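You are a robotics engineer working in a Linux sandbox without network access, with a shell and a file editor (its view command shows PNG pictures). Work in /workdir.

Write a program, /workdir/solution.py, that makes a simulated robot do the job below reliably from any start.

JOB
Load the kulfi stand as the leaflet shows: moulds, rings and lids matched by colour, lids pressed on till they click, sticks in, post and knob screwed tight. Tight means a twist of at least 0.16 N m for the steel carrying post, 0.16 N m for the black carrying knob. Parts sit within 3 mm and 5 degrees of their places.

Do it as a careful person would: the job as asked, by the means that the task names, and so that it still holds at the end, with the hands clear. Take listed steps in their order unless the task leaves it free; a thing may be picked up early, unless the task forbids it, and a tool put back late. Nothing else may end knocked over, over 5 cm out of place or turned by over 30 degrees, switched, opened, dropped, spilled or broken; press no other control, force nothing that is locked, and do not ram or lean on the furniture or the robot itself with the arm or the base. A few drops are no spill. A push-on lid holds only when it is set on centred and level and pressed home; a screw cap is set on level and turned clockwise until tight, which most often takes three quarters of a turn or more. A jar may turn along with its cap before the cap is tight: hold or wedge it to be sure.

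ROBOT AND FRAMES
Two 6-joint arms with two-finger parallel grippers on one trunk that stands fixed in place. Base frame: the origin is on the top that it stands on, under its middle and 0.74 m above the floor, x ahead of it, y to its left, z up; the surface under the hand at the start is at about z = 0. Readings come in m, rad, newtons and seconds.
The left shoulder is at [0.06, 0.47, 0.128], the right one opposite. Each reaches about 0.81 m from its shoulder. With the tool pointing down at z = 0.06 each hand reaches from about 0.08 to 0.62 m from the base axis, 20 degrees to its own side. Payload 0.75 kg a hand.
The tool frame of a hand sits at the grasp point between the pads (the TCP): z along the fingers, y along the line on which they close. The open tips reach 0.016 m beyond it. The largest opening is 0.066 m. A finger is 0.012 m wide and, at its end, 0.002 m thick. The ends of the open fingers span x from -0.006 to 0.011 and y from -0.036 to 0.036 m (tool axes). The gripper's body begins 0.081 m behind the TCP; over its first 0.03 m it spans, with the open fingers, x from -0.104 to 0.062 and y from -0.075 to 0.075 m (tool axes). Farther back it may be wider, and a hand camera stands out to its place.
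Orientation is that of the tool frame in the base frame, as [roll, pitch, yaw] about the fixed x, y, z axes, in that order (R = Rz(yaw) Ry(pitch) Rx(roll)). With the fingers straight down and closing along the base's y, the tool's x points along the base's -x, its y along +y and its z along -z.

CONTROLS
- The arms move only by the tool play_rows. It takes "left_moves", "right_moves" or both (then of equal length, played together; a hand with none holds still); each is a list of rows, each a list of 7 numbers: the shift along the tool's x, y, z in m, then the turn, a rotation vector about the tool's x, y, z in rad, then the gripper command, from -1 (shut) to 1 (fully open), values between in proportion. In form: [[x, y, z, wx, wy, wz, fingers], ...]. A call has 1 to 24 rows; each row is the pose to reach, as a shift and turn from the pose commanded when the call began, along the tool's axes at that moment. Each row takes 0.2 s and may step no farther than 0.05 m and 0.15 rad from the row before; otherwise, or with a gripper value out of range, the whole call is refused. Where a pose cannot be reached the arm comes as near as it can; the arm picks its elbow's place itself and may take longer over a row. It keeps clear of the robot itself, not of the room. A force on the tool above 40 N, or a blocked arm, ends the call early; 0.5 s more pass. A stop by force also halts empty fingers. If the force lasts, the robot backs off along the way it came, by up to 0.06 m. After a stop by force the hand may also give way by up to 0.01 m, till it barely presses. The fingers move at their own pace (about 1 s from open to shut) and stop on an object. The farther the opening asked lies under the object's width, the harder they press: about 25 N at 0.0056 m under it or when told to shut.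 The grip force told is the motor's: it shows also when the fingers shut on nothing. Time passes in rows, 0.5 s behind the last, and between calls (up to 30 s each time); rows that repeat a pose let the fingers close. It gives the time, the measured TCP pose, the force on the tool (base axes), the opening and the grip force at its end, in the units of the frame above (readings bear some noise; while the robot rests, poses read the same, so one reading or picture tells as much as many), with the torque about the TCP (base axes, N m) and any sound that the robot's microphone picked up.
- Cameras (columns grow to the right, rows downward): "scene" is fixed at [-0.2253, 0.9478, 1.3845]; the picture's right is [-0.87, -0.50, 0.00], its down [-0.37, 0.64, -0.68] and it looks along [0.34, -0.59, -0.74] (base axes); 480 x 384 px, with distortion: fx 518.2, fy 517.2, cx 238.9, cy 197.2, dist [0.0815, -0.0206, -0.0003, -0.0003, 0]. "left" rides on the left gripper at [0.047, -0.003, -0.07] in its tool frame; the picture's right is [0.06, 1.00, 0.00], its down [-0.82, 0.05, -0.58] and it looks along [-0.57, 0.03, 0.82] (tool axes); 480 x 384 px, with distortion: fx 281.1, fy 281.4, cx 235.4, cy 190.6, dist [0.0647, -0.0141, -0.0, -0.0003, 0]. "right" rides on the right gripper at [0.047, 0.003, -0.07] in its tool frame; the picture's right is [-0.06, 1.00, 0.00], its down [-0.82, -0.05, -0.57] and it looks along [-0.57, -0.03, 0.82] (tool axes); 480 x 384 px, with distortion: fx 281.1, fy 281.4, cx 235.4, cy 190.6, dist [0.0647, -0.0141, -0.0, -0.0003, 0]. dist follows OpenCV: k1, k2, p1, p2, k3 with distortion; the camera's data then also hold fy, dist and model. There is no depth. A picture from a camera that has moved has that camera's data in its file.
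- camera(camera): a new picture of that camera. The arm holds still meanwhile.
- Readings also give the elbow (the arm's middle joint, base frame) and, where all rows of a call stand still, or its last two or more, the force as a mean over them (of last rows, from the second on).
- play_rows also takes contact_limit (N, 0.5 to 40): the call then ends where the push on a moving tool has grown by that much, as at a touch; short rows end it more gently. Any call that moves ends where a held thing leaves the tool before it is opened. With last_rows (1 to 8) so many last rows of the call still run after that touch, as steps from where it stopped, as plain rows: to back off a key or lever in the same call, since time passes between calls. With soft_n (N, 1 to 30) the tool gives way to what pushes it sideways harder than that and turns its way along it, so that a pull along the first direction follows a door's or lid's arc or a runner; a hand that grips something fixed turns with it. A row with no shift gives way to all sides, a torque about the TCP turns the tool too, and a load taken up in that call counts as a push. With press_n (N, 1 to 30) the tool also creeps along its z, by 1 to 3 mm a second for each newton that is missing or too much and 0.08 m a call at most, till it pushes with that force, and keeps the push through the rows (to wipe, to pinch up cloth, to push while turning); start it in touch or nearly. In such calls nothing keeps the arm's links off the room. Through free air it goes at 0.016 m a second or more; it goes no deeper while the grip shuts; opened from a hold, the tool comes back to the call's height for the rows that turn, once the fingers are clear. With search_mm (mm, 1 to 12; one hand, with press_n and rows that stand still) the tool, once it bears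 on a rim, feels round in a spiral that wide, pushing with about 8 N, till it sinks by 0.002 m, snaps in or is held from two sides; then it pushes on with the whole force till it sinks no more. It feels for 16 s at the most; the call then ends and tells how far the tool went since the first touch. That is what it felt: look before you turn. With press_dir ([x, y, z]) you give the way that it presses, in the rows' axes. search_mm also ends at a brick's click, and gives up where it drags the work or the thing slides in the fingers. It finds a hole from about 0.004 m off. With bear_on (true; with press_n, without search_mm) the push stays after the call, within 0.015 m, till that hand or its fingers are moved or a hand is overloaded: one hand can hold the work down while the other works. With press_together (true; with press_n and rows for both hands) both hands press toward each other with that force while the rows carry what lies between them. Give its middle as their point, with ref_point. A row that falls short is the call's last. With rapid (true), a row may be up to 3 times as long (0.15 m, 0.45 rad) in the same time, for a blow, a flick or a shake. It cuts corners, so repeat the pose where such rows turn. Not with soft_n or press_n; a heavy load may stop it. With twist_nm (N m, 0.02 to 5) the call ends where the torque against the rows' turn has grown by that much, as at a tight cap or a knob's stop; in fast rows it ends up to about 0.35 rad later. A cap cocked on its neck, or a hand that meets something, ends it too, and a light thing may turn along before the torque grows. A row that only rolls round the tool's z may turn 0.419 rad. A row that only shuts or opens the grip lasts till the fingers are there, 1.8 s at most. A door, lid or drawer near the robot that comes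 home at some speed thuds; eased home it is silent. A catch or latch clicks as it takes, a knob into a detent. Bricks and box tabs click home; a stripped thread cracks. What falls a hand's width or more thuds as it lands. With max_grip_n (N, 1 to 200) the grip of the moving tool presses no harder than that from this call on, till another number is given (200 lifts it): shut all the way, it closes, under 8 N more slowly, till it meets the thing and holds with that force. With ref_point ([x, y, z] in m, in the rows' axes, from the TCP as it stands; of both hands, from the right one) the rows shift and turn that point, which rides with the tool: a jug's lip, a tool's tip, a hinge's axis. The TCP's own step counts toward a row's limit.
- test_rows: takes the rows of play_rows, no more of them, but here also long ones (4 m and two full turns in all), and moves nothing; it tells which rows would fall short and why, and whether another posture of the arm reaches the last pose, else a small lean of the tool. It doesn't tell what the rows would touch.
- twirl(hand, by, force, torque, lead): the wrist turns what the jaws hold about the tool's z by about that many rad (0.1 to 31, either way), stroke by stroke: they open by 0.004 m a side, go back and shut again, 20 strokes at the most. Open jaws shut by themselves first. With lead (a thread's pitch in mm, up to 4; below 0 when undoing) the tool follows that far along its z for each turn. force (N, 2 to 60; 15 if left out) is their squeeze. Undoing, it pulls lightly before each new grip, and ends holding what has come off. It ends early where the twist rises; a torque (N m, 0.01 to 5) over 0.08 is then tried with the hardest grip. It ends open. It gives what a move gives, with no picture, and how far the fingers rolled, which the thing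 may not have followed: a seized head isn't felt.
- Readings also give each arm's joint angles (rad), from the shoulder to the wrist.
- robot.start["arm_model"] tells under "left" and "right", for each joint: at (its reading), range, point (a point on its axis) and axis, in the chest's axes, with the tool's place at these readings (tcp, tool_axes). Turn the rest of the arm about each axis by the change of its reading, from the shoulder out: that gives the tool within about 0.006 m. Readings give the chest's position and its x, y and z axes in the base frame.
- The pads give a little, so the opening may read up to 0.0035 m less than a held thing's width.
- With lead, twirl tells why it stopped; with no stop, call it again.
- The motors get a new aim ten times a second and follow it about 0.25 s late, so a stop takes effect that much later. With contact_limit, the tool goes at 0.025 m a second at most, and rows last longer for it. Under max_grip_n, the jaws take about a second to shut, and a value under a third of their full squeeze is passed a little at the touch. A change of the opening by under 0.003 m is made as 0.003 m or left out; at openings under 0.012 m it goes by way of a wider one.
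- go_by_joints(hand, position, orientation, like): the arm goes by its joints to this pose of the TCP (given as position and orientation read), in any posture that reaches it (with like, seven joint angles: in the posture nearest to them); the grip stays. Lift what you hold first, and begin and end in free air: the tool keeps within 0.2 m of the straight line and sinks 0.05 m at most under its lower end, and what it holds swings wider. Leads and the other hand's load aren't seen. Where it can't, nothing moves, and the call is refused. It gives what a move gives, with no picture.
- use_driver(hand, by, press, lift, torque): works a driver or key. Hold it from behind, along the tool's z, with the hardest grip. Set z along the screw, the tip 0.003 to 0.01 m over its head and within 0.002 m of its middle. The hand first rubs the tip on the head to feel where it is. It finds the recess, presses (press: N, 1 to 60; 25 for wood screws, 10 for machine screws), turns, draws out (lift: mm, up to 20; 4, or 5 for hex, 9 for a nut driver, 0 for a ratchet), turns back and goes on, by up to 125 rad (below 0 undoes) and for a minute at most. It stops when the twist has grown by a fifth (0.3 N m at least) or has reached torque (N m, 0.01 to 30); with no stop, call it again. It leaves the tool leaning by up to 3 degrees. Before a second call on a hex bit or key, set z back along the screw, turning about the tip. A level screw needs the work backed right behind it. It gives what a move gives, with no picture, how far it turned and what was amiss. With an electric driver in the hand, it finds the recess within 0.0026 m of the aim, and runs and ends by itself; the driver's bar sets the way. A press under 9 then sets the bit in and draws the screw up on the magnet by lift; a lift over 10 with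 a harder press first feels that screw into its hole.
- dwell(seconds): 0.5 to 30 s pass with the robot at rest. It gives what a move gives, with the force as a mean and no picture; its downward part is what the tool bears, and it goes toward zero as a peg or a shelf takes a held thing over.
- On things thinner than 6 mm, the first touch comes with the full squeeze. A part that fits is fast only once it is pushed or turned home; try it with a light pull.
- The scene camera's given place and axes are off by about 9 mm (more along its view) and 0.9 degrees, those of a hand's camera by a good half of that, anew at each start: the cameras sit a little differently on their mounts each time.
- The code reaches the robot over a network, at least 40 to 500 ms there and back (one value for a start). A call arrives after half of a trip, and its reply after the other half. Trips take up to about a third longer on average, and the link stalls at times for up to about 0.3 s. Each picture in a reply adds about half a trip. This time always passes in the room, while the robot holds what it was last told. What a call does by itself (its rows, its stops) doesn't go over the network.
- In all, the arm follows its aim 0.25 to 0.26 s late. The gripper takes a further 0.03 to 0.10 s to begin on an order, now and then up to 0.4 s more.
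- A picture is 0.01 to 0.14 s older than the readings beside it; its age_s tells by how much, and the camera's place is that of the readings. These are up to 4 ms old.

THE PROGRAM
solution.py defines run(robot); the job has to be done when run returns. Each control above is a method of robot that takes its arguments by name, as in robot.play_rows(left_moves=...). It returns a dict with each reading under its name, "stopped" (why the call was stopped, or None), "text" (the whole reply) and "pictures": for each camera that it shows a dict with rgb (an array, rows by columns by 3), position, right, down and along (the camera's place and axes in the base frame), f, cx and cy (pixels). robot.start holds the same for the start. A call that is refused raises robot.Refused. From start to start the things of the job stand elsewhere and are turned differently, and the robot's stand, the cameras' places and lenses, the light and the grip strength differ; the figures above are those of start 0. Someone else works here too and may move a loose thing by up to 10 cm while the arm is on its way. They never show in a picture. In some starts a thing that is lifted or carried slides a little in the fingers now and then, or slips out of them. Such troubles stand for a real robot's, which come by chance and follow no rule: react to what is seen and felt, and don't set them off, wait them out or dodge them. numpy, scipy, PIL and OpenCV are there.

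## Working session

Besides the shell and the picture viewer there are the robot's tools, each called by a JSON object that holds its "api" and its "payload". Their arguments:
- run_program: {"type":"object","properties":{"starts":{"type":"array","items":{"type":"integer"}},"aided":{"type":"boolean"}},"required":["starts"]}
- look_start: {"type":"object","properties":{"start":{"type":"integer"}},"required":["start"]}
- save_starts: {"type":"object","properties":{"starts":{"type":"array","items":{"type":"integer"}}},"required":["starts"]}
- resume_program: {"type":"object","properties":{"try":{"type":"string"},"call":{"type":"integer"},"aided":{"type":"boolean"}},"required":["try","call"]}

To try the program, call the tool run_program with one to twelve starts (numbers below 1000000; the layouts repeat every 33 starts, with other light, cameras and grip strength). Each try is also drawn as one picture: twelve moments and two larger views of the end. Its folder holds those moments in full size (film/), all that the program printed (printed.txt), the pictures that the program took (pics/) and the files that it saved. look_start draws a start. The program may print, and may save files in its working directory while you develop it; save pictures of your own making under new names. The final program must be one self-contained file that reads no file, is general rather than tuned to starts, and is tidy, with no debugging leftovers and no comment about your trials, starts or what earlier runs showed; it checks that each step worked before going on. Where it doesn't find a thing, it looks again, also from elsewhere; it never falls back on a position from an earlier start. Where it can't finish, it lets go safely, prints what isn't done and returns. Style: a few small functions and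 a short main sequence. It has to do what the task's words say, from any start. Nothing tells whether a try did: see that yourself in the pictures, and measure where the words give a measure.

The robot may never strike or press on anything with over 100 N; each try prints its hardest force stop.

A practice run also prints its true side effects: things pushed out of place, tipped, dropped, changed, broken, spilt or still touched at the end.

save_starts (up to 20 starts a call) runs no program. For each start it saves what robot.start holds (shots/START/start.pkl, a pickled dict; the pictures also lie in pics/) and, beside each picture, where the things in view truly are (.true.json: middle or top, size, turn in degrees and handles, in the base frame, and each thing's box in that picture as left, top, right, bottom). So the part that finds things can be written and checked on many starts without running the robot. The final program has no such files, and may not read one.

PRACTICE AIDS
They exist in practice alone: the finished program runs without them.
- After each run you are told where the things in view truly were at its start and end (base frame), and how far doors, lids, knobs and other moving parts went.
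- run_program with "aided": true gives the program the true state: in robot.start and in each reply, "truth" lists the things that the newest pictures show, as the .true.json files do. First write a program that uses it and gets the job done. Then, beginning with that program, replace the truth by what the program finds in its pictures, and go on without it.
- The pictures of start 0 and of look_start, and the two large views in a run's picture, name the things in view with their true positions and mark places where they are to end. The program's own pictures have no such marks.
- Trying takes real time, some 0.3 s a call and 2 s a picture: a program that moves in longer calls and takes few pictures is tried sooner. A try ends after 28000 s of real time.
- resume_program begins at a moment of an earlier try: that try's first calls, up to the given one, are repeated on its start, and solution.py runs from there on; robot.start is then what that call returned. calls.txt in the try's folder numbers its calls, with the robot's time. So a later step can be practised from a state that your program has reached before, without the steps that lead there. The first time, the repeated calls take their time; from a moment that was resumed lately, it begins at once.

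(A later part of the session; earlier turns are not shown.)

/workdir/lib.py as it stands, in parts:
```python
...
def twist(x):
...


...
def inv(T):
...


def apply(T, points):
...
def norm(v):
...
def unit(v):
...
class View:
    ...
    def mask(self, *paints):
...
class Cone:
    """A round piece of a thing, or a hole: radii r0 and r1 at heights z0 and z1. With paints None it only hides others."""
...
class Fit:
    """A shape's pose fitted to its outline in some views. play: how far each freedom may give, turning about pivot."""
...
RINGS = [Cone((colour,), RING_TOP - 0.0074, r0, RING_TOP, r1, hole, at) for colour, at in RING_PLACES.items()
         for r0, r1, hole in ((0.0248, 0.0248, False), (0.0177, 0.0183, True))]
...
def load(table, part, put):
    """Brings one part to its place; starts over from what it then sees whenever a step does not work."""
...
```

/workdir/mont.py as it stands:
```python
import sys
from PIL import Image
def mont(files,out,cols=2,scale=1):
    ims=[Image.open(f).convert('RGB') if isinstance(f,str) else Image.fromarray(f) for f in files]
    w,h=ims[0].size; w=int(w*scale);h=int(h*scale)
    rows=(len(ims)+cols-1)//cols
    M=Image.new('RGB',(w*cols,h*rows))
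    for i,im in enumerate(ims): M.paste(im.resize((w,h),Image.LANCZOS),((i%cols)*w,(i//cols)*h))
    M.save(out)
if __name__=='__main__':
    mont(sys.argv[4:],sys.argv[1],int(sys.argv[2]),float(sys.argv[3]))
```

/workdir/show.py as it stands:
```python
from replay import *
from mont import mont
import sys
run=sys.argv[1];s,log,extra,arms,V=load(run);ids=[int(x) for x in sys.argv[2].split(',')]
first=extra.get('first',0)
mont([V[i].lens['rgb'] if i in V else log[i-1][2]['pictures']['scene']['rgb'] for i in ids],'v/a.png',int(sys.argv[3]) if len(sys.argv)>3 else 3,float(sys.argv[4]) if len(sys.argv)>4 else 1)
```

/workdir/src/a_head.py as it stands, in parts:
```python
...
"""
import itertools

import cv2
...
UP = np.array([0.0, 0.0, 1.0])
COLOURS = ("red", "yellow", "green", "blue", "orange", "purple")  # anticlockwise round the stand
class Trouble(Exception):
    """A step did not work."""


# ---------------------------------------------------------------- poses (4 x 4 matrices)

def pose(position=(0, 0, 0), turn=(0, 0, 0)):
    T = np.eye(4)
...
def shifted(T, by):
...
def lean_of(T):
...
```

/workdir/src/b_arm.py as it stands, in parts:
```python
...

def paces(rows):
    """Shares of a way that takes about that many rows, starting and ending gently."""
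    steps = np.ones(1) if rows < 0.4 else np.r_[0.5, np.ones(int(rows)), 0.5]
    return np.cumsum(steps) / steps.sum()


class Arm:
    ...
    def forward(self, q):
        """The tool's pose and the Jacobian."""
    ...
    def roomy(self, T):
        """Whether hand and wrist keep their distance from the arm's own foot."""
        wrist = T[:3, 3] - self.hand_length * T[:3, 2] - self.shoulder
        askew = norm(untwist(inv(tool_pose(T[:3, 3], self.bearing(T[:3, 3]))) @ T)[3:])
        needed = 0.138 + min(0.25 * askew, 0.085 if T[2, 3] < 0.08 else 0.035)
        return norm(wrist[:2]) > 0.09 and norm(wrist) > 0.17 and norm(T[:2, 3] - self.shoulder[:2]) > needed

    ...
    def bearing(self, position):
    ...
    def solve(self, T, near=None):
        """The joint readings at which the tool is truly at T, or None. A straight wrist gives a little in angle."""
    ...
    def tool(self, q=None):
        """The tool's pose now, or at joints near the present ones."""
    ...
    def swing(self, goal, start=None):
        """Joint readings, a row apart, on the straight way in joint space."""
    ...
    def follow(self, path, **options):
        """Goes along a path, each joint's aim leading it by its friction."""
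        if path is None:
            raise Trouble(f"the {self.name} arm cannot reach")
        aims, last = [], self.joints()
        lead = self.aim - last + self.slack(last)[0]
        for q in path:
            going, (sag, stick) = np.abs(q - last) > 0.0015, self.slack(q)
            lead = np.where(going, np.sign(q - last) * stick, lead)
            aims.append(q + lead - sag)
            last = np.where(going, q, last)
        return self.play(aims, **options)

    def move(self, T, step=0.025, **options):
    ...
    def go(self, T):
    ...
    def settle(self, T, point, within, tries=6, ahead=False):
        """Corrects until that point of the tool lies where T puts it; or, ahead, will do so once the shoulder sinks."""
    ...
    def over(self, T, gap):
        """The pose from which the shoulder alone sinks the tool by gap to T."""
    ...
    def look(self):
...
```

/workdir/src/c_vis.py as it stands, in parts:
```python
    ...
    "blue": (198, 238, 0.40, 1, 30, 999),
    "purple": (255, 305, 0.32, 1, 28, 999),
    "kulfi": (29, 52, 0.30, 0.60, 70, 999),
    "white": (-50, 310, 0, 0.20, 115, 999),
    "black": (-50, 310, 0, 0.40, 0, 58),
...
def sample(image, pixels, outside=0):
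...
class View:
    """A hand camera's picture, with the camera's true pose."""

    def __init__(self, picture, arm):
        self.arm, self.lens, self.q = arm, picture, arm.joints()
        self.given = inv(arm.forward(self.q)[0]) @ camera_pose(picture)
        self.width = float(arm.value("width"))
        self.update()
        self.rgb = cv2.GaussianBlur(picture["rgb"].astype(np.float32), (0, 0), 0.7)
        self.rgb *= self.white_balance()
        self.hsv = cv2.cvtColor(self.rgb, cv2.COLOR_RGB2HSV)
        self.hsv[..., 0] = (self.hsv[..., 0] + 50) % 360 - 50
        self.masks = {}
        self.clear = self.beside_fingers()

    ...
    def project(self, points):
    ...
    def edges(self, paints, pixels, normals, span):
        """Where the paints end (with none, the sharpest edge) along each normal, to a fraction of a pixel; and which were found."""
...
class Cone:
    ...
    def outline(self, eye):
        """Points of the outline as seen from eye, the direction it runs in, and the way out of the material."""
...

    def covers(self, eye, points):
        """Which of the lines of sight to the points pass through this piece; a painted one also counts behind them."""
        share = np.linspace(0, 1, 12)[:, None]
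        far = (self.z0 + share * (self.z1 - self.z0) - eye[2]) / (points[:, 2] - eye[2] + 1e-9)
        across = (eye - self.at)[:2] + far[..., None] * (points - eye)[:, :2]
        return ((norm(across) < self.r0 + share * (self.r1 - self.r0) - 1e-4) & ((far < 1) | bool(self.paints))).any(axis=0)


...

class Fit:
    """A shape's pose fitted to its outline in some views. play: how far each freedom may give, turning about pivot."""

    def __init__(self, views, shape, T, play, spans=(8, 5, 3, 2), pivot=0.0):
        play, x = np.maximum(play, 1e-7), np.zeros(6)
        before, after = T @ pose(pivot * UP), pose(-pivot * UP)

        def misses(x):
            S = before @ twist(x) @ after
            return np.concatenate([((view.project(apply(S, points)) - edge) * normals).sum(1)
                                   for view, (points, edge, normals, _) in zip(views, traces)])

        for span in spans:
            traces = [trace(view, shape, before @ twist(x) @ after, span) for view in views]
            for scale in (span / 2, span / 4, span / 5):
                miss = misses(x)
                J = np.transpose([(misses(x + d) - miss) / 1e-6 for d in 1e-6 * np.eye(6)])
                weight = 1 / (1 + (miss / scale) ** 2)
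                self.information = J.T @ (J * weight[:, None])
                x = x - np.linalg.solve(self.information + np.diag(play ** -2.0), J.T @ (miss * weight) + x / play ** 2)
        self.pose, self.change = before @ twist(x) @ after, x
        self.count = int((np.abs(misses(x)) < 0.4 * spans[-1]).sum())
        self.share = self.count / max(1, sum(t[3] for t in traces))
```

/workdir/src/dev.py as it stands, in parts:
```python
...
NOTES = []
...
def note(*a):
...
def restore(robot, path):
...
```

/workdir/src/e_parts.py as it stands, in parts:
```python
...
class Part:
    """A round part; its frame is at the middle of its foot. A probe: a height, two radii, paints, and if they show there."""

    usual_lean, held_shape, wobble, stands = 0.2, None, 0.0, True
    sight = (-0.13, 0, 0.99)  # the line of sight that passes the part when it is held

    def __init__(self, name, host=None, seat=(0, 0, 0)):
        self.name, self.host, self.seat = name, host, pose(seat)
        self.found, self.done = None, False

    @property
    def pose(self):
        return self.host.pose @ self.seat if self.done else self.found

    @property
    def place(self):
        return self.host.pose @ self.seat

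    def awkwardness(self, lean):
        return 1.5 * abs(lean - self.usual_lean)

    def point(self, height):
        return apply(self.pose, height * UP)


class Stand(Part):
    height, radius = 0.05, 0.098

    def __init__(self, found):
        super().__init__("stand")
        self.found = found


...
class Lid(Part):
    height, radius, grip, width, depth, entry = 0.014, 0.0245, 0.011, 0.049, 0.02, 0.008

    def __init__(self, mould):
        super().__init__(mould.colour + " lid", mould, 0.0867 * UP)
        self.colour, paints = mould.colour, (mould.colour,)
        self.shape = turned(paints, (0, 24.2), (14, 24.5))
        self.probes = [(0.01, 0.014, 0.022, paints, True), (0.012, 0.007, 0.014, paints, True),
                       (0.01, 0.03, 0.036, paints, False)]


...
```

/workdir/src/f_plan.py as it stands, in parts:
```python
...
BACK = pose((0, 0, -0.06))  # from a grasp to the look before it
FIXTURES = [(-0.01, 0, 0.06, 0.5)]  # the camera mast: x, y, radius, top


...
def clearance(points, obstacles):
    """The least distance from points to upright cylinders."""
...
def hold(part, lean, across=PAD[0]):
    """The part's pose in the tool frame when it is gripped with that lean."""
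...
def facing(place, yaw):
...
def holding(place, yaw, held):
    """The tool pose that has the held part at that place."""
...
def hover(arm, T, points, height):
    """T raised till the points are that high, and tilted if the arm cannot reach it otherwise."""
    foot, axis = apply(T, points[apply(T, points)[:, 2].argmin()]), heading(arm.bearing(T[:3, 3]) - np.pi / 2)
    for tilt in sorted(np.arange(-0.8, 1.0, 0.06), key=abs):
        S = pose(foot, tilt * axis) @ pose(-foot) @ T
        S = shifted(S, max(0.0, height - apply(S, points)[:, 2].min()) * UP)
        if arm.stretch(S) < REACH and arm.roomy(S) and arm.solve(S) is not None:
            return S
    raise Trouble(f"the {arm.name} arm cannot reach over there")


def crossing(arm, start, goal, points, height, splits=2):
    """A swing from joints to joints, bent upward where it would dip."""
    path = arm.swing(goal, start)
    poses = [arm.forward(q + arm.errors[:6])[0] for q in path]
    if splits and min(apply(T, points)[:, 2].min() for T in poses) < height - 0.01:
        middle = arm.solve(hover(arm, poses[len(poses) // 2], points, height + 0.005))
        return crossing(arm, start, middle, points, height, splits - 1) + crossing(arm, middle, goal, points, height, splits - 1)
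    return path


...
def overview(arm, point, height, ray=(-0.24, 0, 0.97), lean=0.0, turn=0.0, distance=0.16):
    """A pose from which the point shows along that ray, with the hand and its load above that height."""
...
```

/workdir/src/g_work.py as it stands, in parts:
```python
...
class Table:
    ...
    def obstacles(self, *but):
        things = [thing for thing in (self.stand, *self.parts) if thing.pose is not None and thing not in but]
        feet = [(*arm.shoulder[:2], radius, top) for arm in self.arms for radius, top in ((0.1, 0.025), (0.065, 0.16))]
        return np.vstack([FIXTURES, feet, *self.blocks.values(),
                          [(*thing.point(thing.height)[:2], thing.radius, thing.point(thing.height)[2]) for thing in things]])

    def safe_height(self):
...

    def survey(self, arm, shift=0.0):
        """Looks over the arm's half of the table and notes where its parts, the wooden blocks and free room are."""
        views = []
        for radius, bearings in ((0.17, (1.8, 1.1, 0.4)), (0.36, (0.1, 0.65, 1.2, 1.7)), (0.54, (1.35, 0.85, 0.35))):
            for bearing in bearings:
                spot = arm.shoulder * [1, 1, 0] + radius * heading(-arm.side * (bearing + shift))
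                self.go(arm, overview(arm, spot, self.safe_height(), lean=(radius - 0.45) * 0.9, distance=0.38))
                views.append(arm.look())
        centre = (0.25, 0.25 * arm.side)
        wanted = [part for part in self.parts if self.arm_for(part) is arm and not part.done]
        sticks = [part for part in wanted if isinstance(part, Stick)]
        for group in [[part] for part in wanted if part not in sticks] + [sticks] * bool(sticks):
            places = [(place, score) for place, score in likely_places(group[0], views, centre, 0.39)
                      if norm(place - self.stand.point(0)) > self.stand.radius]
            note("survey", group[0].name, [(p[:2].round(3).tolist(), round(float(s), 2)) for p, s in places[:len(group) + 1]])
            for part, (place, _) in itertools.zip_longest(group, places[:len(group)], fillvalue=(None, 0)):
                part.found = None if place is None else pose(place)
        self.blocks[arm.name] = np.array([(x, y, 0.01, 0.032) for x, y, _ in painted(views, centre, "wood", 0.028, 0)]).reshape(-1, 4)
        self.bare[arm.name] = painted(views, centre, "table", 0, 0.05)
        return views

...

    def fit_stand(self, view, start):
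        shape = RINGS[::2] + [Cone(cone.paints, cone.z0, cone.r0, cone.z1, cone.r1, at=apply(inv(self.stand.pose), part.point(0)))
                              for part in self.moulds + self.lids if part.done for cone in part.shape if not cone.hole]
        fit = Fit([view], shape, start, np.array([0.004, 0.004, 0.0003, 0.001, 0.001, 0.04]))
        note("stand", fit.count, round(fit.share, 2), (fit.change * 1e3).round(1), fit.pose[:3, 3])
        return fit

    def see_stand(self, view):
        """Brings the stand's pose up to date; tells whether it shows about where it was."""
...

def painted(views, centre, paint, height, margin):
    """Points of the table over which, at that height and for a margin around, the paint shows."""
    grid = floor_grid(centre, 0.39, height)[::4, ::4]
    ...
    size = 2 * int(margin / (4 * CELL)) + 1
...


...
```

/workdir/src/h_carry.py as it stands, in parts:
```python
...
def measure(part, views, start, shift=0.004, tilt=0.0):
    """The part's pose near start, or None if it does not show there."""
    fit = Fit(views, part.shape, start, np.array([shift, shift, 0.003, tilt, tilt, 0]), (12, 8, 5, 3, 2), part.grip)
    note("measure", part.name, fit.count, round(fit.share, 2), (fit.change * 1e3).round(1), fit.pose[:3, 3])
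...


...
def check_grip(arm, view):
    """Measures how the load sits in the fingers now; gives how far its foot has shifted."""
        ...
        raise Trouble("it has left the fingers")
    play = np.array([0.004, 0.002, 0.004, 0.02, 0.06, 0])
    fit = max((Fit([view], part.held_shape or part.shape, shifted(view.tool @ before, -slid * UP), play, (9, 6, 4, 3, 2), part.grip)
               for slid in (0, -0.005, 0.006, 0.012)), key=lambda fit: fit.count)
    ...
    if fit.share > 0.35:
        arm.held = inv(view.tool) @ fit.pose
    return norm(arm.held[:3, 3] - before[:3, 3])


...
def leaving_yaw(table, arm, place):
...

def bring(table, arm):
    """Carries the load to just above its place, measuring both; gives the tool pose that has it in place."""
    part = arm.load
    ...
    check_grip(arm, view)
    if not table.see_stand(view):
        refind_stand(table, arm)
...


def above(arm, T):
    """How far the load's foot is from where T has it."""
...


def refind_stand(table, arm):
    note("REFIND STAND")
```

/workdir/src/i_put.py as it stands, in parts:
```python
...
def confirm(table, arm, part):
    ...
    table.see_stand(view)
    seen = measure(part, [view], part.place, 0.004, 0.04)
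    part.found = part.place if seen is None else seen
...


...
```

```bash
cd /workdir; python3 show.py 021_start4 248,250,223,236 2 1.3; grep -v -e calib -e survey runs/021_start18/notes.txt | tr -s ' ' | cut -c1-170 | sed -n '28,200p'
```

```text
 135 measure yellow mould 88 0.6 [ 0.5 0.2 -0. -8. -5.3 -0. ] [0.4732 0.0567 0.0086]
 135 ===== purple mould
 137 measure purple mould 115 0.91 [-0.1 -0.9 6.3 0. -0. 0. ] [0.4449 0.3271 0.0063]
 137 plan purple mould cost 0.0 lean 0.2 turn -0.0
 139 measure purple mould 84 0.51 [-0.2 0.1 -0. 0. 0. -0. ] [0.4447 0.3271 0.0063]
 143 at [-0.2514 -0.7438 -0.297 ]
 144 grip 0.0396 32.7
 145 leave 0.0 -0.0
 147 in hand purple mould 40 0.35 [ 0.4 -0.5 0.6 -23.2 2.1 0. ] w 0.0396
 147 stand 107 0.44 [-0.1 0.2 0.1 0. 0. 7.5] [0.4089 0.0789 0.0001]
 150 in hand purple mould 45 0.39 [-0.4 -0.1 0.7 -4.4 -4.1 -0. ] w 0.0396
 151 over [ 0.5903 0.468 -0. ] [ 0.0003 -0.0018 0.0502]
 153 in [-0.2634 1.3599 0.116 ] [-2. 3.4 3.6]
 157 stand 100 0.5 [-0.5 0.2 -0. -0.1 -0. -8.4] [ 0.4089 0.0794 -0. ]
 157 measure purple mould 52 0.32 [-0.9 1. -1.1 3.9 53.2 -0. ] [0.3586 0.0391 0.0075]
 157 TROUBLE purple mould: it does not sit in its place
 159 measure purple mould 56 0.44 [ 0. 1. -1.2 -0. 0. -0. ] [0.3593 0.0341 0.0073]
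 159 plan purple mould cost 0.0 lean 0.2 turn -0.0
 161 measure purple mould 57 0.35 [ 0.2 0.3 -0.1 0. 0. -0. ] [0.3596 0.034 0.0072]
 161 TROUBLE purple mould: it has been moved
 163 measure purple mould 60 0.47 [ 0. 0.1 0.3 0. 0. -0. ] [0.3594 0.0341 0.0075]
 163 plan purple mould cost 0.0 lean 0.2 turn -0.0
 165 measure purple mould 62 0.38 [ 0. -0. -0.2 0. 0. -0. ] [0.3594 0.0341 0.0074]
 170 at [-0.4502 -1.1619 -0.5419]
 171 grip 0.0392 33.1
 172 leave 0.0 -0.0
 174 in hand purple mould 41 0.36 [ -1.7 -0.6 0.1 -11.8 12.6 0. ] w 0.0392
 174 stand 97 0.4 [ 0.7 -0.1 0. 0. 0.1 8.7] [0.409 0.0787 0. ]
 177 in hand purple mould 49 0.43 [-0.2 0. 0.4 -5.6 -2.4 -0. ] w 0.0392
 178 over [ 0.0839 0.6194 -0. ] [ 0.0008 -0.0019 0.0497]
 180 in [-0.3342 0.0762 -0.0043] [-2. 3.5 3.7]
 184 stand 89 0.45 [-0.8 0.1 -0. 0. -0.1 -7. ] [ 0.4089 0.0795 -0. ]
 184 measure purple mould 50 0.3 [ 0.1 -0.6 0. -58.3 31.8 0. ] [0.353 0.0352 0.0087]
 184 TROUBLE purple mould: it does not sit in its place
 186 measure purple mould 51 0.4 [ 1.3 0.8 -1. -0. 0. 0. ] [0.3595 0.0329 0.0075]
 186 plan purple mould cost 0.0 lean 0.2 turn -0.0
 188 measure purple mould 59 0.36 [ 0.1 0.2 -0.2 0. 0. -0. ] [0.3597 0.0328 0.0074]
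 191 at [-0.1775 -0.7472 0.0117]
 192 grip 0.0396 32.4
 193 leave 0.0 -0.0
 195 in hand purple mould 32 0.29 [ 0.4 -0.5 1.1 -0.9 -9.7 -0. ] w 0.0392
 195 stand 106 0.43 [ 0.7 -0.1 -0. -0. 0. 5.4] [ 0.409 0.0789 -0. ]
 198 in hand purple mould 49 0.44 [ 0. -0.5 1.7 -4.9 -14.3 -0. ] w 0.0392
 198 over [-0.0762 0.6026 -0. ] [ 0.0009 -0.0018 0.0495]
 200 in [-1.658 1.1752 2.1726] [-0.3 2.3 0.1]
 204 stand 94 0.48 [-0.7 0.1 -0. -0. 0. -6.8] [ 0.4089 0.0795 -0. ]
 204 measure purple mould 60 0.37 [-0.9 -0.3 -0.4 -8. 48.4 0. ] [0.3565 0.0385 0.0081]
 204 ===== green mould
 206 measure green mould 161 0.93 [ 0.1 0.2 5.4 -0. -0. -0. ] [0.4451 0.2472 0.0054]
 206 plan green mould cost 0.0 lean 0.2 turn -0.0
 208 measure green mould 127 0.77 [-0. -0.1 0.5 -0. 0. 0. ] [0.4451 0.2471 0.0059]
 211 at [0.4302 0.4294 0.3756]
 212 grip 0.0407 32.7
 213 leave 0.0 -0.0
 215 in hand green mould 85 0.74 [ 0.1 -0.6 0.4 -4.8 2.4 -0. ] w 0.0407
 215 stand 103 0.43 [ 1.7 0.6 0.1 0. -0.1 -9.3] [0.4099 0.078 0.0001]
 218 in hand green mould 91 0.79 [ 0. -0.1 -0.1 1. -0.9 0. ] w 0.0407
 224 over [-0.1561 0.3906 -0. ] [ 0.0006 -0.0008 0.0434]
 226 in [-0.8137 0.591 1.7547] [-2.8 1.3 0.3]
 230 stand 82 0.42 [-0.4 0.1 0.3 -0. -0. 5.4] [0.4099 0.0785 0.0003]
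 230 measure green mould 85 0.52 [-0.3 0.5 -0.9 -7.7 -5.7 0. ] [0.4606 0.1235 0.0079]
 230 ===== orange mould
 232 measure orange mould 160 0.94 [ 4.1 2.1 0.5 -0. 0. 0. ] [0.4131 0.3991 0.0005]
 232 plan orange mould cost 0.0 lean 0.2 turn -0.0
 234 measure orange mould 102 0.62 [-0.2 0.3 0.1 -0. 0. 0. ] [0.4129 0.3994 0.0006]
 237 at [-0.1572 -0.3838 0.9448]
 238 grip 0.0407 33.0
 239 leave 0.0 -0.0
 241 in hand orange mould 58 0.51 [ 0.5 -0.5 0.6 -9.5 2.3 0. ] w 0.0407
 241 stand 119 0.3 [-1. -0.4 0. -0. 0. 4.8] [0.4093 0.0794 0. ]
 244 in hand orange mould 73 0.63 [ 0. -0.1 0. 2.4 -3. -0. ] w 0.0407
 250 over [ 0.8868 1.5933 -0. ] [-0. -0.0028 0.048 ]
 252 in [-2.2289 1.9796 1.2805] [-3.7 2.8 -0.3]
 256 stand 159 0.42 [ 0.2 -0.1 0.2 0.1 0. -2.1] [0.4093 0.0792 0.0002]
 256 measure orange mould 76 0.46 [ -0.7 -0.1 1.2 -42.8 32.2 -0. ] [0.3407 0.1028 0.01 ]
 256 ===== blue mould
 258 measure blue mould 103 0.6 [ 0.6 -4.6 -1.7 0. 0. 0. ] [ 0.1366 0.2424 -0.0017]
 258 plan blue mould cost 0.2436 lean 0.2 turn -0.0
 260 measure blue mould 95 0.58 [ 0.2 -0.8 -0.4 -0. -0. 0. ] [ 0.1368 0.2416 -0.0021]
 262 at [-0.1508 0.596 -0.588 ]
 263 grip 0.0411 32.8
 264 leave 0.2632 -0.0
 266 in hand blue mould 59 0.51 [ 0.8 -0.3 2.7 26.2 -4.6 0. ] w 0.0411
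 266 stand 104 0.25 [ 1. 0.1 -0. -0.2 0.1 -1.7] [ 0.4096 0.0783 -0. ]
 269 in hand blue mould 89 0.78 [-0.9 -0.1 0.7 -9.7 9.5 0. ] w 0.0411
 272 over [-0.0751 -0.2081 -0. ] [ 0.001 -0.0006 0.0464]
 274 in [-0.4125 1.4974 0.3926] [-0.2 -0.4 0.9]
 278 stand 138 0.35 [-0.5 0.4 -0.4 -0.2 -0. 3.5] [ 0.4099 0.0789 -0.0004]
 278 measure blue mould 85 0.52 [ -1.8 -0.5 1.8 -20.5 39.5 -0. ] [0.3928 0.1498 0.01 ]
 278 CHECKPOINT moulds
 278 ===== green lid
 281 measure green lid 55 0.98 [-2.1 2.2 -0.4 -0. -0. 0. ] [ 0.2149 -0.0138 -0.0004]
 281 plan green lid cost 1.3298 lean 0.85 turn -0.3
 283 measure green lid 56 1.0 [-0. 1.2 1.5 -0. 0. 0. ] [ 0.2149 -0.0125 0.0011]
 285 at [0.3942 0.0909 1.0669]
 286 grip 0.047 32.4
 287 leave 0.3171 0.3
 289 in hand green lid 21 0.54 [ 0.9 0.8 -0.4 20.9 14.3 -0. ] w 0.047
 289 stand 56 0.7 [-0.7 -1. 0.1 -0.1 0.1 -2.1] [0.4088 0.0793 0.0001]
 289 measure green mould 79 0.88 [-1.9 1.4 -1.1 -0. 0. -0. ] [0.4604 0.1268 0.0074]
 292 in hand green lid 19 0.49 [ 1.8 -0.6 -2.1 -1.7 78.3 0. ] w 0.047
 298 over [-0.314 -2.9489 -0. ] [ 0. 0.0026 -0.0027]
 299 in [-0.4891 -0.2095 -1.3989] [ 7.6 10.2 0.5]
 300 press 0 0.0003 [4.9 7.2 3.2]
 301 press 1 0.0004 [3.4 5. 5.9]
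 302 press 2 0.0006 [2.2 4.3 7.8]
 303 press 3 0.0004 [-4.4 -2.6 7.6]
 304 ! play_rows None {'heard': 'snap'}
 304 press 4 0.0011 [ 4. 8.2 12.6]
 308 stand 83 0.5 [-0.1 -0.2 0.2 -0. -0. -5.8] [0.4086 0.0794 0.0002]
 308 measure green lid 41 0.73 [-1.3 1.8 -1. 1.4 3.9 -0. ] [0.4611 0.1262 0.0944]
 308 ===== blue lid
 310 measure blue lid 52 0.93 [-2.6 1. -0.9 0. -0. -0. ] [ 0.3464 -0.357 -0.0009]
 310 plan blue lid cost 1.2029 lean 0.75 turn 0.6
 312 measure blue lid 56 1.0 [ 0.2 1.1 0.9 -0. 0. 0. ] [ 0.3466 -0.3559 -0.0001]
 314 at [ 0.2238 0.3834 -1.1531]
 315 grip 0.0477 33.2
 316 leave 0.1793 -0.3
 319 in hand blue lid 26 0.67 [-2.2 0.5 1.9 1.3 7. -0. ] w 0.0477
 319 stand 82 0.51 [-1.2 -0.9 0.2 0.3 -0.2 -8.8] [0.4075 0.0804 0.0002]
 319 measure blue mould 73 0.84 [-0.5 0.7 -0.3 -0. 0. 0. ] [0.3951 0.1478 0.0083]
 322 in hand blue lid 23 0.59 [-0.3 -0.1 0.1 -2.4 3.5 0. ] w 0.0477
 324 over [ 0.2436 0.4965 -0. ] [-0.0001 -0.0003 0.0175]
 325 in [0.5958 2.1709 9.873 ] [-3.7 -7.4 0.6]
 326 press 0 0.0001 [-1.3 -3.9 6. ]
 327 press 1 0.0024 [2.6 1.6 9.2]
 328 press 2 0.0051 [-1. -4.1 9.3]
 329 press 3 0.0055 [ 0.7 0. 12.1]
 330 press 4 0.006 [-2.1 -7. 14.9]
 331 press 5 0.0065 [ 2.5 2.3 19.4]
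 332 press 6 0.0096 [ 3.6 5.6 21.8]
 333 press 7 0.0192 [ 3.5 3.8 20.3]
 336 TROUBLE blue lid: it did not click
 338 measure blue lid 0 0.0 [0. 0. 0. 0. 0. 0.] [ 0.3466 -0.3559 -0.0001]
 374 ! play_rows stopped in row 4 (right hand): the force on the tool passed its limit at 49 N (the readings are from after the stop) (hand on the robot's body); the comm
 374 TROUBLE blue lid: the right hand met something or lost its load
 410 ! play_rows stopped in row 4 (right hand): the force on the tool passed its limit at 60 N (the readings are from after the stop) (hand on the robot's body); the comm
 410 TROUBLE blue lid: the right hand met something or lost its load
 446 ! play_rows stopped in row 4 (right hand): the force on the tool passed its limit at 52 N (the readings are from after the stop) (hand on the robot's body); the comm
 446 TROUBLE blue lid: the right hand met something or lost its load
 482 ! play_rows stopped in row 4 (right hand): the force on the tool passed its limit at 48 N (the readings are from after the stop) (hand on the robot's body); the comm
 482 TROUBLE blue lid: the right hand met something or lost its load
 518 ! play_rows stopped in row 4 (right hand): the force on the tool passed its limit at 58 N (the readings are from after the stop) (hand on the robot's body); the comm
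 518 TROUBLE blue lid: the right hand met something or lost its load
 518 FAILED giving up on the blue lid
```

View /workdir/v/a.png

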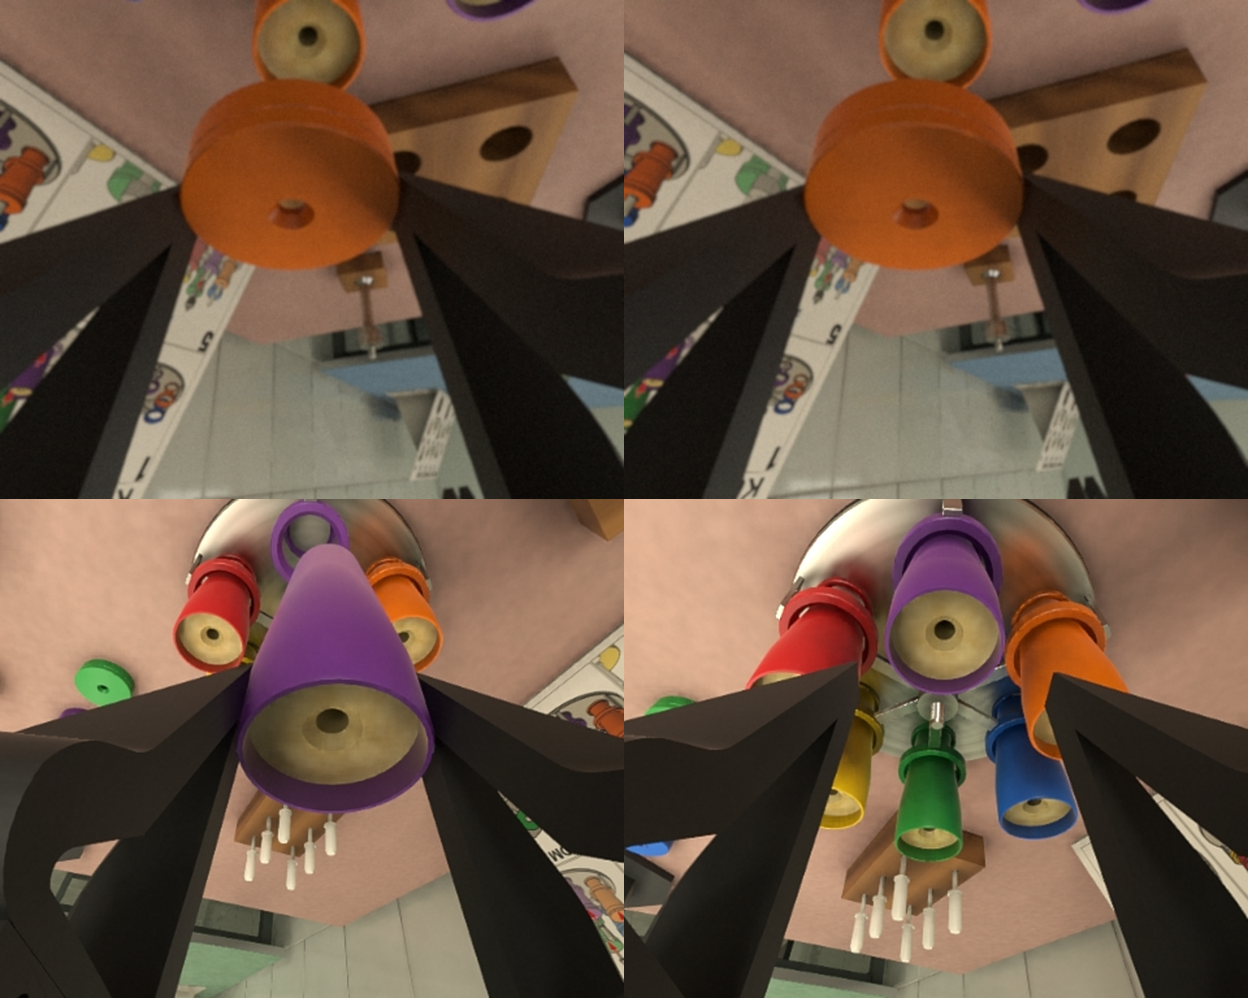

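```bash
cd /workdir; cat > t1.py <<'E'
from ov import *
s,log,extra,arms,V=load('021_start18')
ims=[]
for i in (150,157,161):
    v=V[i]; ims.append(np.clip(v.rgb,0,255).astype(np.uint8))
for i in (150,157,161):
    v=V[i]; m=v.mask('purple'); ims.append((np.dstack([m,m,m])*255).astype(np.uint8))
for i in (319,322,338):
    ims.append(V[i].lens['rgb'])
mont(ims,'v/a.png',3,0.9)
v=V[150]
for y in range(40,240,25): print(y, v.hsv[y,200:300:25].round(2).tolist())
E
python3 t1.py
```

```text
40 [[304.4700012207031, 0.3700000047683716, 59.58000183105469], [304.94000244140625, 0.33000001311302185, 112.47000122070312], [293.9200134277344, 0.4300000071525574, 86.83999633789062], [290.9700012207031, 0.5199999809265137, 71.76000213623047]]
65 [[296.95001220703125, 0.4099999964237213, 106.12000274658203], [302.44000244140625, 0.4000000059604645, 103.80000305175781], [304.4200134277344, 0.4099999964237213, 99.01000213623047], [309.989990234375, 0.5099999904632568, 70.05999755859375]]
90 [[309.75, 0.4099999964237213, 111.5], [299.6600036621094, 0.47999998927116394, 94.58999633789062], [302.07000732421875, 0.47999998927116394, 91.66000366210938], [-43.130001068115234, 0.3100000023841858, 102.58999633789062]]
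115 [[297.1600036621094, 0.5, 93.77999877929688], [295.489990234375, 0.5400000214576721, 94.76000213623047], [295.0899963378906, 0.5400000214576721, 92.33999633789062], [292.3999938964844, 0.5099999904632568, 89.33000183105469]]
140 [[293.2900085449219, 0.5400000214576721, 91.30999755859375], [292.4200134277344, 0.550000011920929, 92.98999786376953], [291.79998779296875, 0.5600000023841858, 94.25], [290.4800109863281, 0.5699999928474426, 91.73999786376953]]
165 [[40.619998931884766, 0.4000000059604645, 83.02999877929688], [40.119998931884766, 0.47999998927116394, 103.62000274658203], [39.63999938964844, 0.4300000071525574, 118.55000305175781], [39.61000061035156, 0.4000000059604645, 99.43000030517578]]
190 [[38.65999984741211, 0.49000000953674316, 89.2300033569336], [39.0099983215332, 0.47999998927116394, 101.2699966430664], [39.68000030517578, 0.4399999976158142, 131.5500030517578], [38.29999923706055, 0.44999998807907104, 108.95999908447266]]
215 [[33.29999923706055, 0.4300000071525574, 68.01000213623047], [36.52000045776367, 0.4399999976158142, 90.5], [36.11000061035156, 0.4699999988079071, 95.2300033569336], [-2.2100000381469727, 0.28999999165534973, 66.9000015258789]]
```

View /workdir/v/a.png

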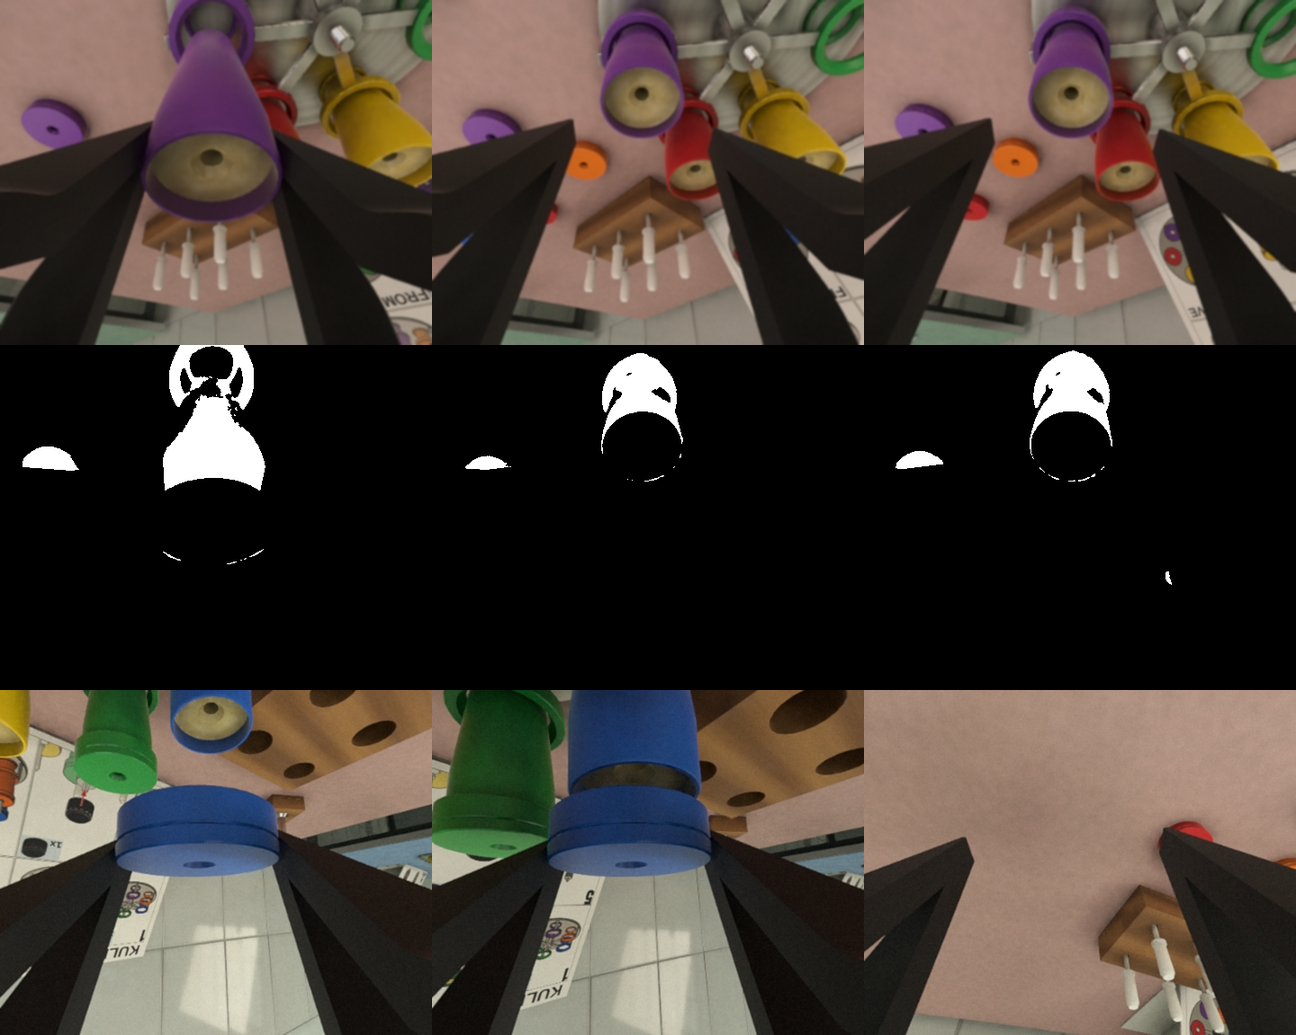

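```bash
cd /workdir
cp -r src src_021
python3 - <<'E'
import re
p='src/c_vis.py'; s=open(p).read()
s=s.replace('"purple": (255, 305, 0.32, 1, 28, 999)','"purple": (255, 330, 0.28, 1, 28, 999)')
s=s.replace('(-50, 310,','(-30, 330,').replace("(self.hsv[..., 0] + 50) % 360 - 50","(self.hsv[..., 0] + 30) % 360 - 30")
old=s[s.index('    def covers(self, eye, points):'):s.index('class Fit:')]
new='''    def covers(self, eye, points, paints):
        """Which of the points this piece hides; if it has their paints, also those it stands behind."""
        share = np.linspace(0, 1, 12)[:, None]
        far = (self.z0 + share * (self.z1 - self.z0) - eye[2]) / (points[:, 2] - eye[2] + 1e-9)
        across = (eye - self.at)[:2] + far[..., None] * (points - eye)[:, :2]
        within = norm(across) < self.r0 + share * (self.r1 - self.r0) - 1e-4
        return (within & (far > 0) & ((far < 1) | (self.paints == paints != ()))).any(axis=0)


def trace(view, shape, T, span, others):
    """Pairs the shape's outline with edges in the picture: model points, edge pixels, normals, and how many should show."""
    eye, pieces, shown = apply(inv(T), view.camera[:3, 3]), [(np.zeros((0, 3)), np.zeros((0, 2)), np.zeros((0, 2)))], 0
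    for cone in (cone for cone in shape if cone.paints is not None):
        points, along, out = cone.outline(eye)
        bare = sample(view.clear, view.project(apply(T, points))[None])[0] > 0.99
        for cones, S in [(shape * (not cone.hole), np.eye(4))] + [(cones, inv(P) @ T) for cones, P in others]:
            for other in cones:
                if other is not cone and not other.hole and bare.any():
                    bare &= ~other.covers(apply(S, eye), apply(S, points), () if cone.hole else cone.paints)
        if bare.any():
            points, along, out = points[bare], along[bare], out[bare]
            pixels = view.project(apply(T, points))
            normals = unit(view.project(apply(T, points + 1e-5 * along)) - pixels)[:, ::-1] * [1, -1]
            normals *= np.sign(((view.project(apply(T, points + 1e-5 * out)) - pixels) * normals).sum(1))[:, None]
            edge, found = view.edges(cone.paints, pixels, normals, span)
            shown += len(points)
            pieces.append((points[found], edge[found], normals[found]))
    return (*(np.concatenate(x) for x in zip(*pieces)), shown)


'''
s=s.replace(old,new)
s=s.replace('''    """A shape's pose fitted to its outline in some views. play: how far each freedom may give, turning about pivot."""

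    def __init__(self, views, shape, T, play, spans=(8, 5, 3, 2), pivot=0.0):''','''    """A shape's pose fitted to its outline in some views.

    play: how far each freedom may give, turning about the height pivot. own: the things that the shape stands for.
    """

    def __init__(self, views, shape, T, play, spans=(8, 5, 3, 2), pivot=0.0, own=()):''')
s=s.replace('''            traces = [trace(view, shape, before @ twist(x) @ after, span) for view in views]
''','''            traces = [trace(view, shape, before @ twist(x) @ after, span,
                            [(thing.body, P) for thing, P in view.things if thing not in own]) for view in views]
''')
s=s.replace('''    """A hand camera's picture, with the camera's true pose."""
''','''    """A hand camera's picture, with the camera's true pose and the things that may hide others in it."""
''')
s=s.replace("        self.masks = {}\n","        self.masks, self.things = {}, []\n")
open(p,'w').write(s)
E
grep -n "look()" src/*.py; sed -n '/^class Part/,/^class Stand/p' src/e_parts.py | head -5; ls runs | head -30; head -c 1500 shots/4/*scene.true.json 2>/dev/null || ls shots/4 shots/4/pics
```

```text
src/d_stand.py:115:        view = arm.look()
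src/d_stand.py:143:            view = arm.look()
src/g_work.py:45:                views.append(arm.look())
src/h_carry.py:37:            view = arm.look()
src/h_carry.py:62:    seen = measure(part, views + [arm.look()], part.pose, 0.004, part.wobble)
src/h_carry.py:102:    check_grip(arm, arm.look())
src/h_carry.py:133:    view = arm.look()
src/h_carry.py:146:        if check_grip(arm, arm.look()) < 0.003:
src/i_put.py:12:    view = arm.look()
src/i_put.py:69:    check_grip(arm, arm.look())
src/i_put.py:87:    if not table.see_stand(arm.look()):
class Part:
    """A round part; its frame is at the middle of its foot. A probe: a height, two radii, paints, and if they show there."""

    usual_lean, held_shape, wobble, stands = 0.2, None, 0.0, True
    sight = (-0.13, 0, 0.99)  # the line of sight that passes the part when it is held
003_start0
004_start0
004_start4
004_start7
005_start0
006_start0
007_start1
007_start15
007_start18
007_start24
007_start29
007_start9
008_start0
009_start0
010_start4
011_start4
012_start4
013_start4
014_start4
015_start4
016_start4
017_start4
018_start4
019_start4
020_start4
021_start18
021_start4
shots/4:
pics
start.pkl

shots/4/pics:
000_left.json
000_left.png
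000_left.true.json
000_right.json
000_right.png
000_right.true.json
000_scene.json
000_scene.png
000_scene.true.json
```

```bash
cd /workdir; python3 - <<'E'
p='src/e_parts.py'; s=open(p).read()
s=s.replace('''    def awkwardness(self, lean):
        return 1.5''','''    @property
    def body(self):
        return self.held_shape or self.shape

    def awkwardness(self, lean):
        return 1.5''')
s=s.replace('''    height, radius = 0.05, 0.098
''','''    height, radius, shape = 0.05, 0.098, RINGS[::2]
''')
s=s.replace("usual_lean, held_shape, wobble, stands = 0.2, None, 0.0, True","usual_lean, held_shape, wobble, sway, stands = 0.2, None, 0.0, 0.06, True")
s=s.replace('''0.014, 0.0245, 0.011, 0.049, 0.02, 0.008
''','''0.014, 0.0245, 0.011, 0.049, 0.02, 0.008
    sway = 0.015
''')
open(p,'w').write(s)

p='src/b_arm.py'; s=open(p).read()
s=s.replace('''        """Whether hand and wrist keep their distance from the arm's own foot."""
''','''        """Whether hand and wrist keep their distance from the arm's own foot and from the camera mast."""
        if norm(apply(T, HAND_CORNERS)[:, :2] - MAST[:2]).min() < MAST[2] + 0.025:
            return False
''')
s=s.replace('''

def paces(rows):''','''MAST = np.array([-0.01, 0, 0.06, 0.5])  # x, y, radius, top
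HAND_CORNERS = list(itertools.product((-0.104, -0.02, 0.07), (-0.075, 0, 0.075), (-0.081, -0.14))) + [(0, -0.036, 0.016), (0, 0.036, 0.016)]


def paces(rows):''')
open(p,'w').write(s)

p='src/f_plan.py'; s=open(p).read()
s=s.replace("FIXTURES = [(-0.01, 0, 0.06, 0.5)]  # the camera mast: x, y, radius, top\n","")
s=s.replace('''    """A swing from joints to joints, bent upward where it would dip."""
    path = arm.swing(goal, start)
    poses = [arm.forward(q + arm.errors[:6])[0] for q in path]
    if splits and min(apply(T, points)[:, 2].min() for T in poses) < height - 0.01:
        middle = arm.solve(hover(arm, poses[len(poses) // 2], points, height + 0.005))
''','''    """A swing from joints to joints, bent upward where it would dip, and away from the mast."""
    path = arm.swing(goal, start)
    poses = [arm.forward(q + arm.errors[:6])[0] for q in path]
    close = min(clearance(apply(T, HAND_CORNERS), MAST[None]) for T in poses) < 0.015
    if splits and (close or min(apply(T, points)[:, 2].min() for T in poses) < height - 0.01):
        T = poses[len(poses) // 2]
        middle = arm.solve(hover(arm, shifted(T, close * 0.06 * unit(T[:3, 3] * [1, 1, 0])), points, height + 0.005))
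''')
open(p,'w').write(s)

p='src/g_work.py'; s=open(p).read()
s=s.replace("[FIXTURES, feet,","[MAST, feet,")
s=s.replace('''    def survey(self, arm, shift=0.0):''','''    def look(self, arm):
        view = arm.look()
        things = [(thing, view.tool @ arm.held if thing is arm.load else thing.pose) for thing in (self.stand, *self.parts)]
        view.things = [(thing, T) for thing, T in things if T is not None]
        return view

    def survey(self, arm, shift=0.0):''')
s=s.replace('''                self.go(arm, overview(arm, spot, self.safe_height(), lean=(radius - 0.45) * 0.9, distance=0.38))
                views.append(arm.look())
''','''                with contextlib.suppress(OutOfReach):
                    self.go(arm, overview(arm, spot, self.safe_height(), lean=(radius - 0.45) * 0.9, distance=0.38))
                    views.append(arm.look())
''')
old=s[s.index('    def fit_stand(self'):s.index('def painted(')]
new='''    def see_stand(self, views):
        """Brings the stand's pose up to date; tells whether it shows about where it was."""
        stand, loaded = self.stand, [part for part in self.moulds + self.lids if part.done]
        shape = stand.shape + [Cone(cone.paints, cone.z0, cone.r0, cone.z1, cone.r1, at=apply(inv(stand.pose), part.point(0)))
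                               for part in loaded for cone in part.shape if not cone.hole]
        level = facing(pose(stand.point(0) * [1, 1, 0]), np.arctan2(stand.pose[1, 0], stand.pose[0, 0]))
        fit = Fit(views, shape, level, np.array([0.004, 0.004, 0.0003, 0.001, 0.001, 0.02]), own=[stand, *loaded])
        note("stand", fit.count, round(fit.share, 2), (fit.change * 1e3).round(1), fit.pose[:3, 3])
        if fit.count > 25 and fit.share > 0.35:
            stand.found = fit.pose
        return stand.found is fit.pose


'''
s=s.replace(old,new)
open(p,'w').write(s)

p='src/a_head.py'; s=open(p).read()
s=s.replace("import itertools\n","import contextlib\nimport itertools\n")
s=s.replace('''    """A step did not work."""
''','''    """A step did not work."""


class OutOfReach(Trouble):
    """An arm cannot get where a step needs it."""
''')
open(p,'w').write(s)
for p in ('src/b_arm.py','src/f_plan.py'):
    s=open(p).read()
    s=s.replace('raise Trouble(f"the {self.name} arm cannot','raise OutOfReach(f"the {self.name} arm cannot').replace('raise Trouble(f"the {arm.name} arm cannot','raise OutOfReach(f"the {arm.name} arm cannot')
    open(p,'w').write(s)

p='src/h_carry.py'; s=open(p).read()
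s=s.replace("(12, 8, 5, 3, 2), part.grip)","(12, 8, 5, 3, 2), part.grip, [part])")
s=s.replace("play = np.array([0.004, 0.002, 0.004, 0.02, 0.06, 0])","play = np.array([0.004, 0.002, 0.004, 0.015, part.sway, 0])")
s=s.replace("Fit([view], part.held_shape or part.shape, shifted(view.tool @ before, -slid * UP), play, (9, 6, 4, 3, 2), part.grip)","Fit([view], part.body, shifted(view.tool @ before, -slid * UP), play, (9, 6, 4, 3, 2), part.grip, [part])")
s=s.replace("        arm.held = inv(view.tool) @ fit.pose\n","        arm.held = inv(view.tool) @ fit.pose\n        view.things = [(thing, fit.pose if thing is part else T) for thing, T in view.things]\n")
s=s.replace("arm.look()","table.look(arm)")
old=s[s.index('def bring('):s.index('def above(')]
new='''def find_place(table, part, views):
    """The part's place, measured on what it goes onto."""
    if isinstance(part, (Lid, Stick)):
        host = measure(part.host, views, part.host.pose)
        if host is not None:
            return shifted(part.place, (host[:3, 3] - part.host.point(0)) * [1, 1, 0])
    elif table.see_stand(views):
        return part.place
    refind_stand(table)
    raise Trouble("the stand has been moved")


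def bring(table, arm):
    """Carries the load to just above its place, measuring both; gives the tool pose that has it in place."""
    part = arm.load
    yaw = leaving_yaw(table, arm, part.place)
    lean = lean_of(holding(part.place, yaw, arm.held) @ np.diag([-1, 1, -1, 1]))
    mouth = apply(part.place, part.entry * UP)
    table.go(arm, overview(arm, mouth, table.safe_height(), part.sight, lean, yaw - arm.bearing(mouth)))
    first = table.look(arm)
    check_grip(arm, first)
    place = find_place(table, part, [first])
    for _ in range(3):
        T = shifted(holding(place, yaw, arm.held), part.entry * UP)
        arm.move(arm.over(T, 0.025))
        arm.move(arm.over(T, 0.012), 0.006)
        view = table.look(arm)
        if check_grip(arm, view) < 0.003:
            break
    T = holding(find_place(table, part, [first, view]), yaw, arm.held)
    note("over", arm.settle(shifted(T, part.entry * UP), arm.held[:3, 3], 0.0007, ahead=True) * 1e3, above(arm, T) * 1e3)
    return T


'''
s=s.replace(old,new).replace("def refind_stand(table, arm):","def refind_stand(table):")
open(p,'w').write(s)
p='src/i_put.py'; s=open(p).read()
s=s.replace("arm.look()","table.look(arm)").replace("table.see_stand(view)","table.see_stand([view])").replace("table.see_stand(table.look(arm))","table.see_stand([table.look(arm)])")
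s=s.replace("seen = measure(part, [view], part.place, 0.004, 0.04)","seen = measure(part, [view], part.place, 0.004, 0.01)")
open(p,'w').write(s)
E
./build.sh ex/full.py; cat > t1.py <<'E'
from ov import *
import time
run='021_start18'
s,log,extra,arms,V=load(run)
class R: start=s
table=restore(R,f'runs/{run}/cp_moulds.pkl')
def things(v,held=None):
    v.things=[(t,t.pose) for t in (table.stand,*table.parts) if t.pose is not None and not (held and t is held[0])]
    if held: v.things.append((held[0],v.tool@held[1]))
for col,lean,a,b in (('green',.85,289,292),('blue',.75,319,322)):
    lid=table.lids[COLOURS.index(col)]; arm=arms[1]; arm.load=lid; arm.held=hold(lid,lean)
    arm.reading={'right_width':.047}
    for i in (a,b):
        t=time.time();things(V[i],(lid,arm.held)); check_grip(arm,V[i]); find_place(table,lid,[V[i]]); table.see_stand([V[i]]); print(time.time()-t)
    find_place(table,lid,[V[a],V[b]])
    note('foot',(V[b].tool@arm.held)[:3,3]); lid.done=True
print('\n'.join(NOTES))
E
python3 t1.py
```

```text
0.23335027694702148
0.24572968482971191
0.2543303966522217
0.25251340866088867
   0 in hand green lid 21 0.54 [ 1.1  0.8  0.8 16.2  4.6  0. ] w 0.047
   0 measure green mould 79 0.88 [-2.4  0.5 -0.6 -0.   0.   0. ] [0.4604 0.1268 0.0075]
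   0 stand 53 0.66 [-0.7 -1.   0.1 -0.1  0.1 -2.1] [0.4088 0.0793 0.0001]
   0 in hand green lid 10 0.36 [-0.1 -0.  -0.1  6.   1.5  0. ] w 0.047
   0 measure green mould 36 0.48 [-1.1  0.5  0.  -0.   0.  -0. ] [0.4597 0.1259 0.0086]
   0 stand 28 0.45 [-0.8  0.3  0.1 -0.1  0.3  1.3] [0.409  0.0801 0.0001]
   0 measure green mould 85 0.51 [-0.5  0.5 -0.3 -0.  -0.  -0. ] [0.46   0.1261 0.0083]
   0 foot [0.4609 0.1281 0.1094]
   0 in hand blue lid 27 0.69 [-1.8  0.5  0.7  2.   4.2  0. ] w 0.0477
   0 measure blue mould 75 0.86 [-1.1  0.4 -0.3 -0.   0.  -0. ] [0.3951 0.1478 0.0083]
   0 stand 79 0.49 [ -0.5  -1.4   0.2   0.3  -0.2 -15. ] [0.4075 0.0804 0.0002]
   0 in hand blue lid 13 0.46 [-0.2 -0.1  0.2 -0.   6.2 -0. ] w 0.0477
   0 measure blue mould 34 0.52 [-0.1  0.1 -0.  -0.   0.  -0. ] [0.3946 0.1472 0.0086]
   0 stand 49 0.56 [-0.1 -0.1  0.1  0.1 -0.1 -4.4] [0.4074 0.0804 0.0001]
   0 measure blue mould 114 0.75 [-0.  -0.   0.3 -0.   0.   0. ] [0.3946 0.1473 0.0089]
   0 foot [0.396  0.1457 0.1124]
```

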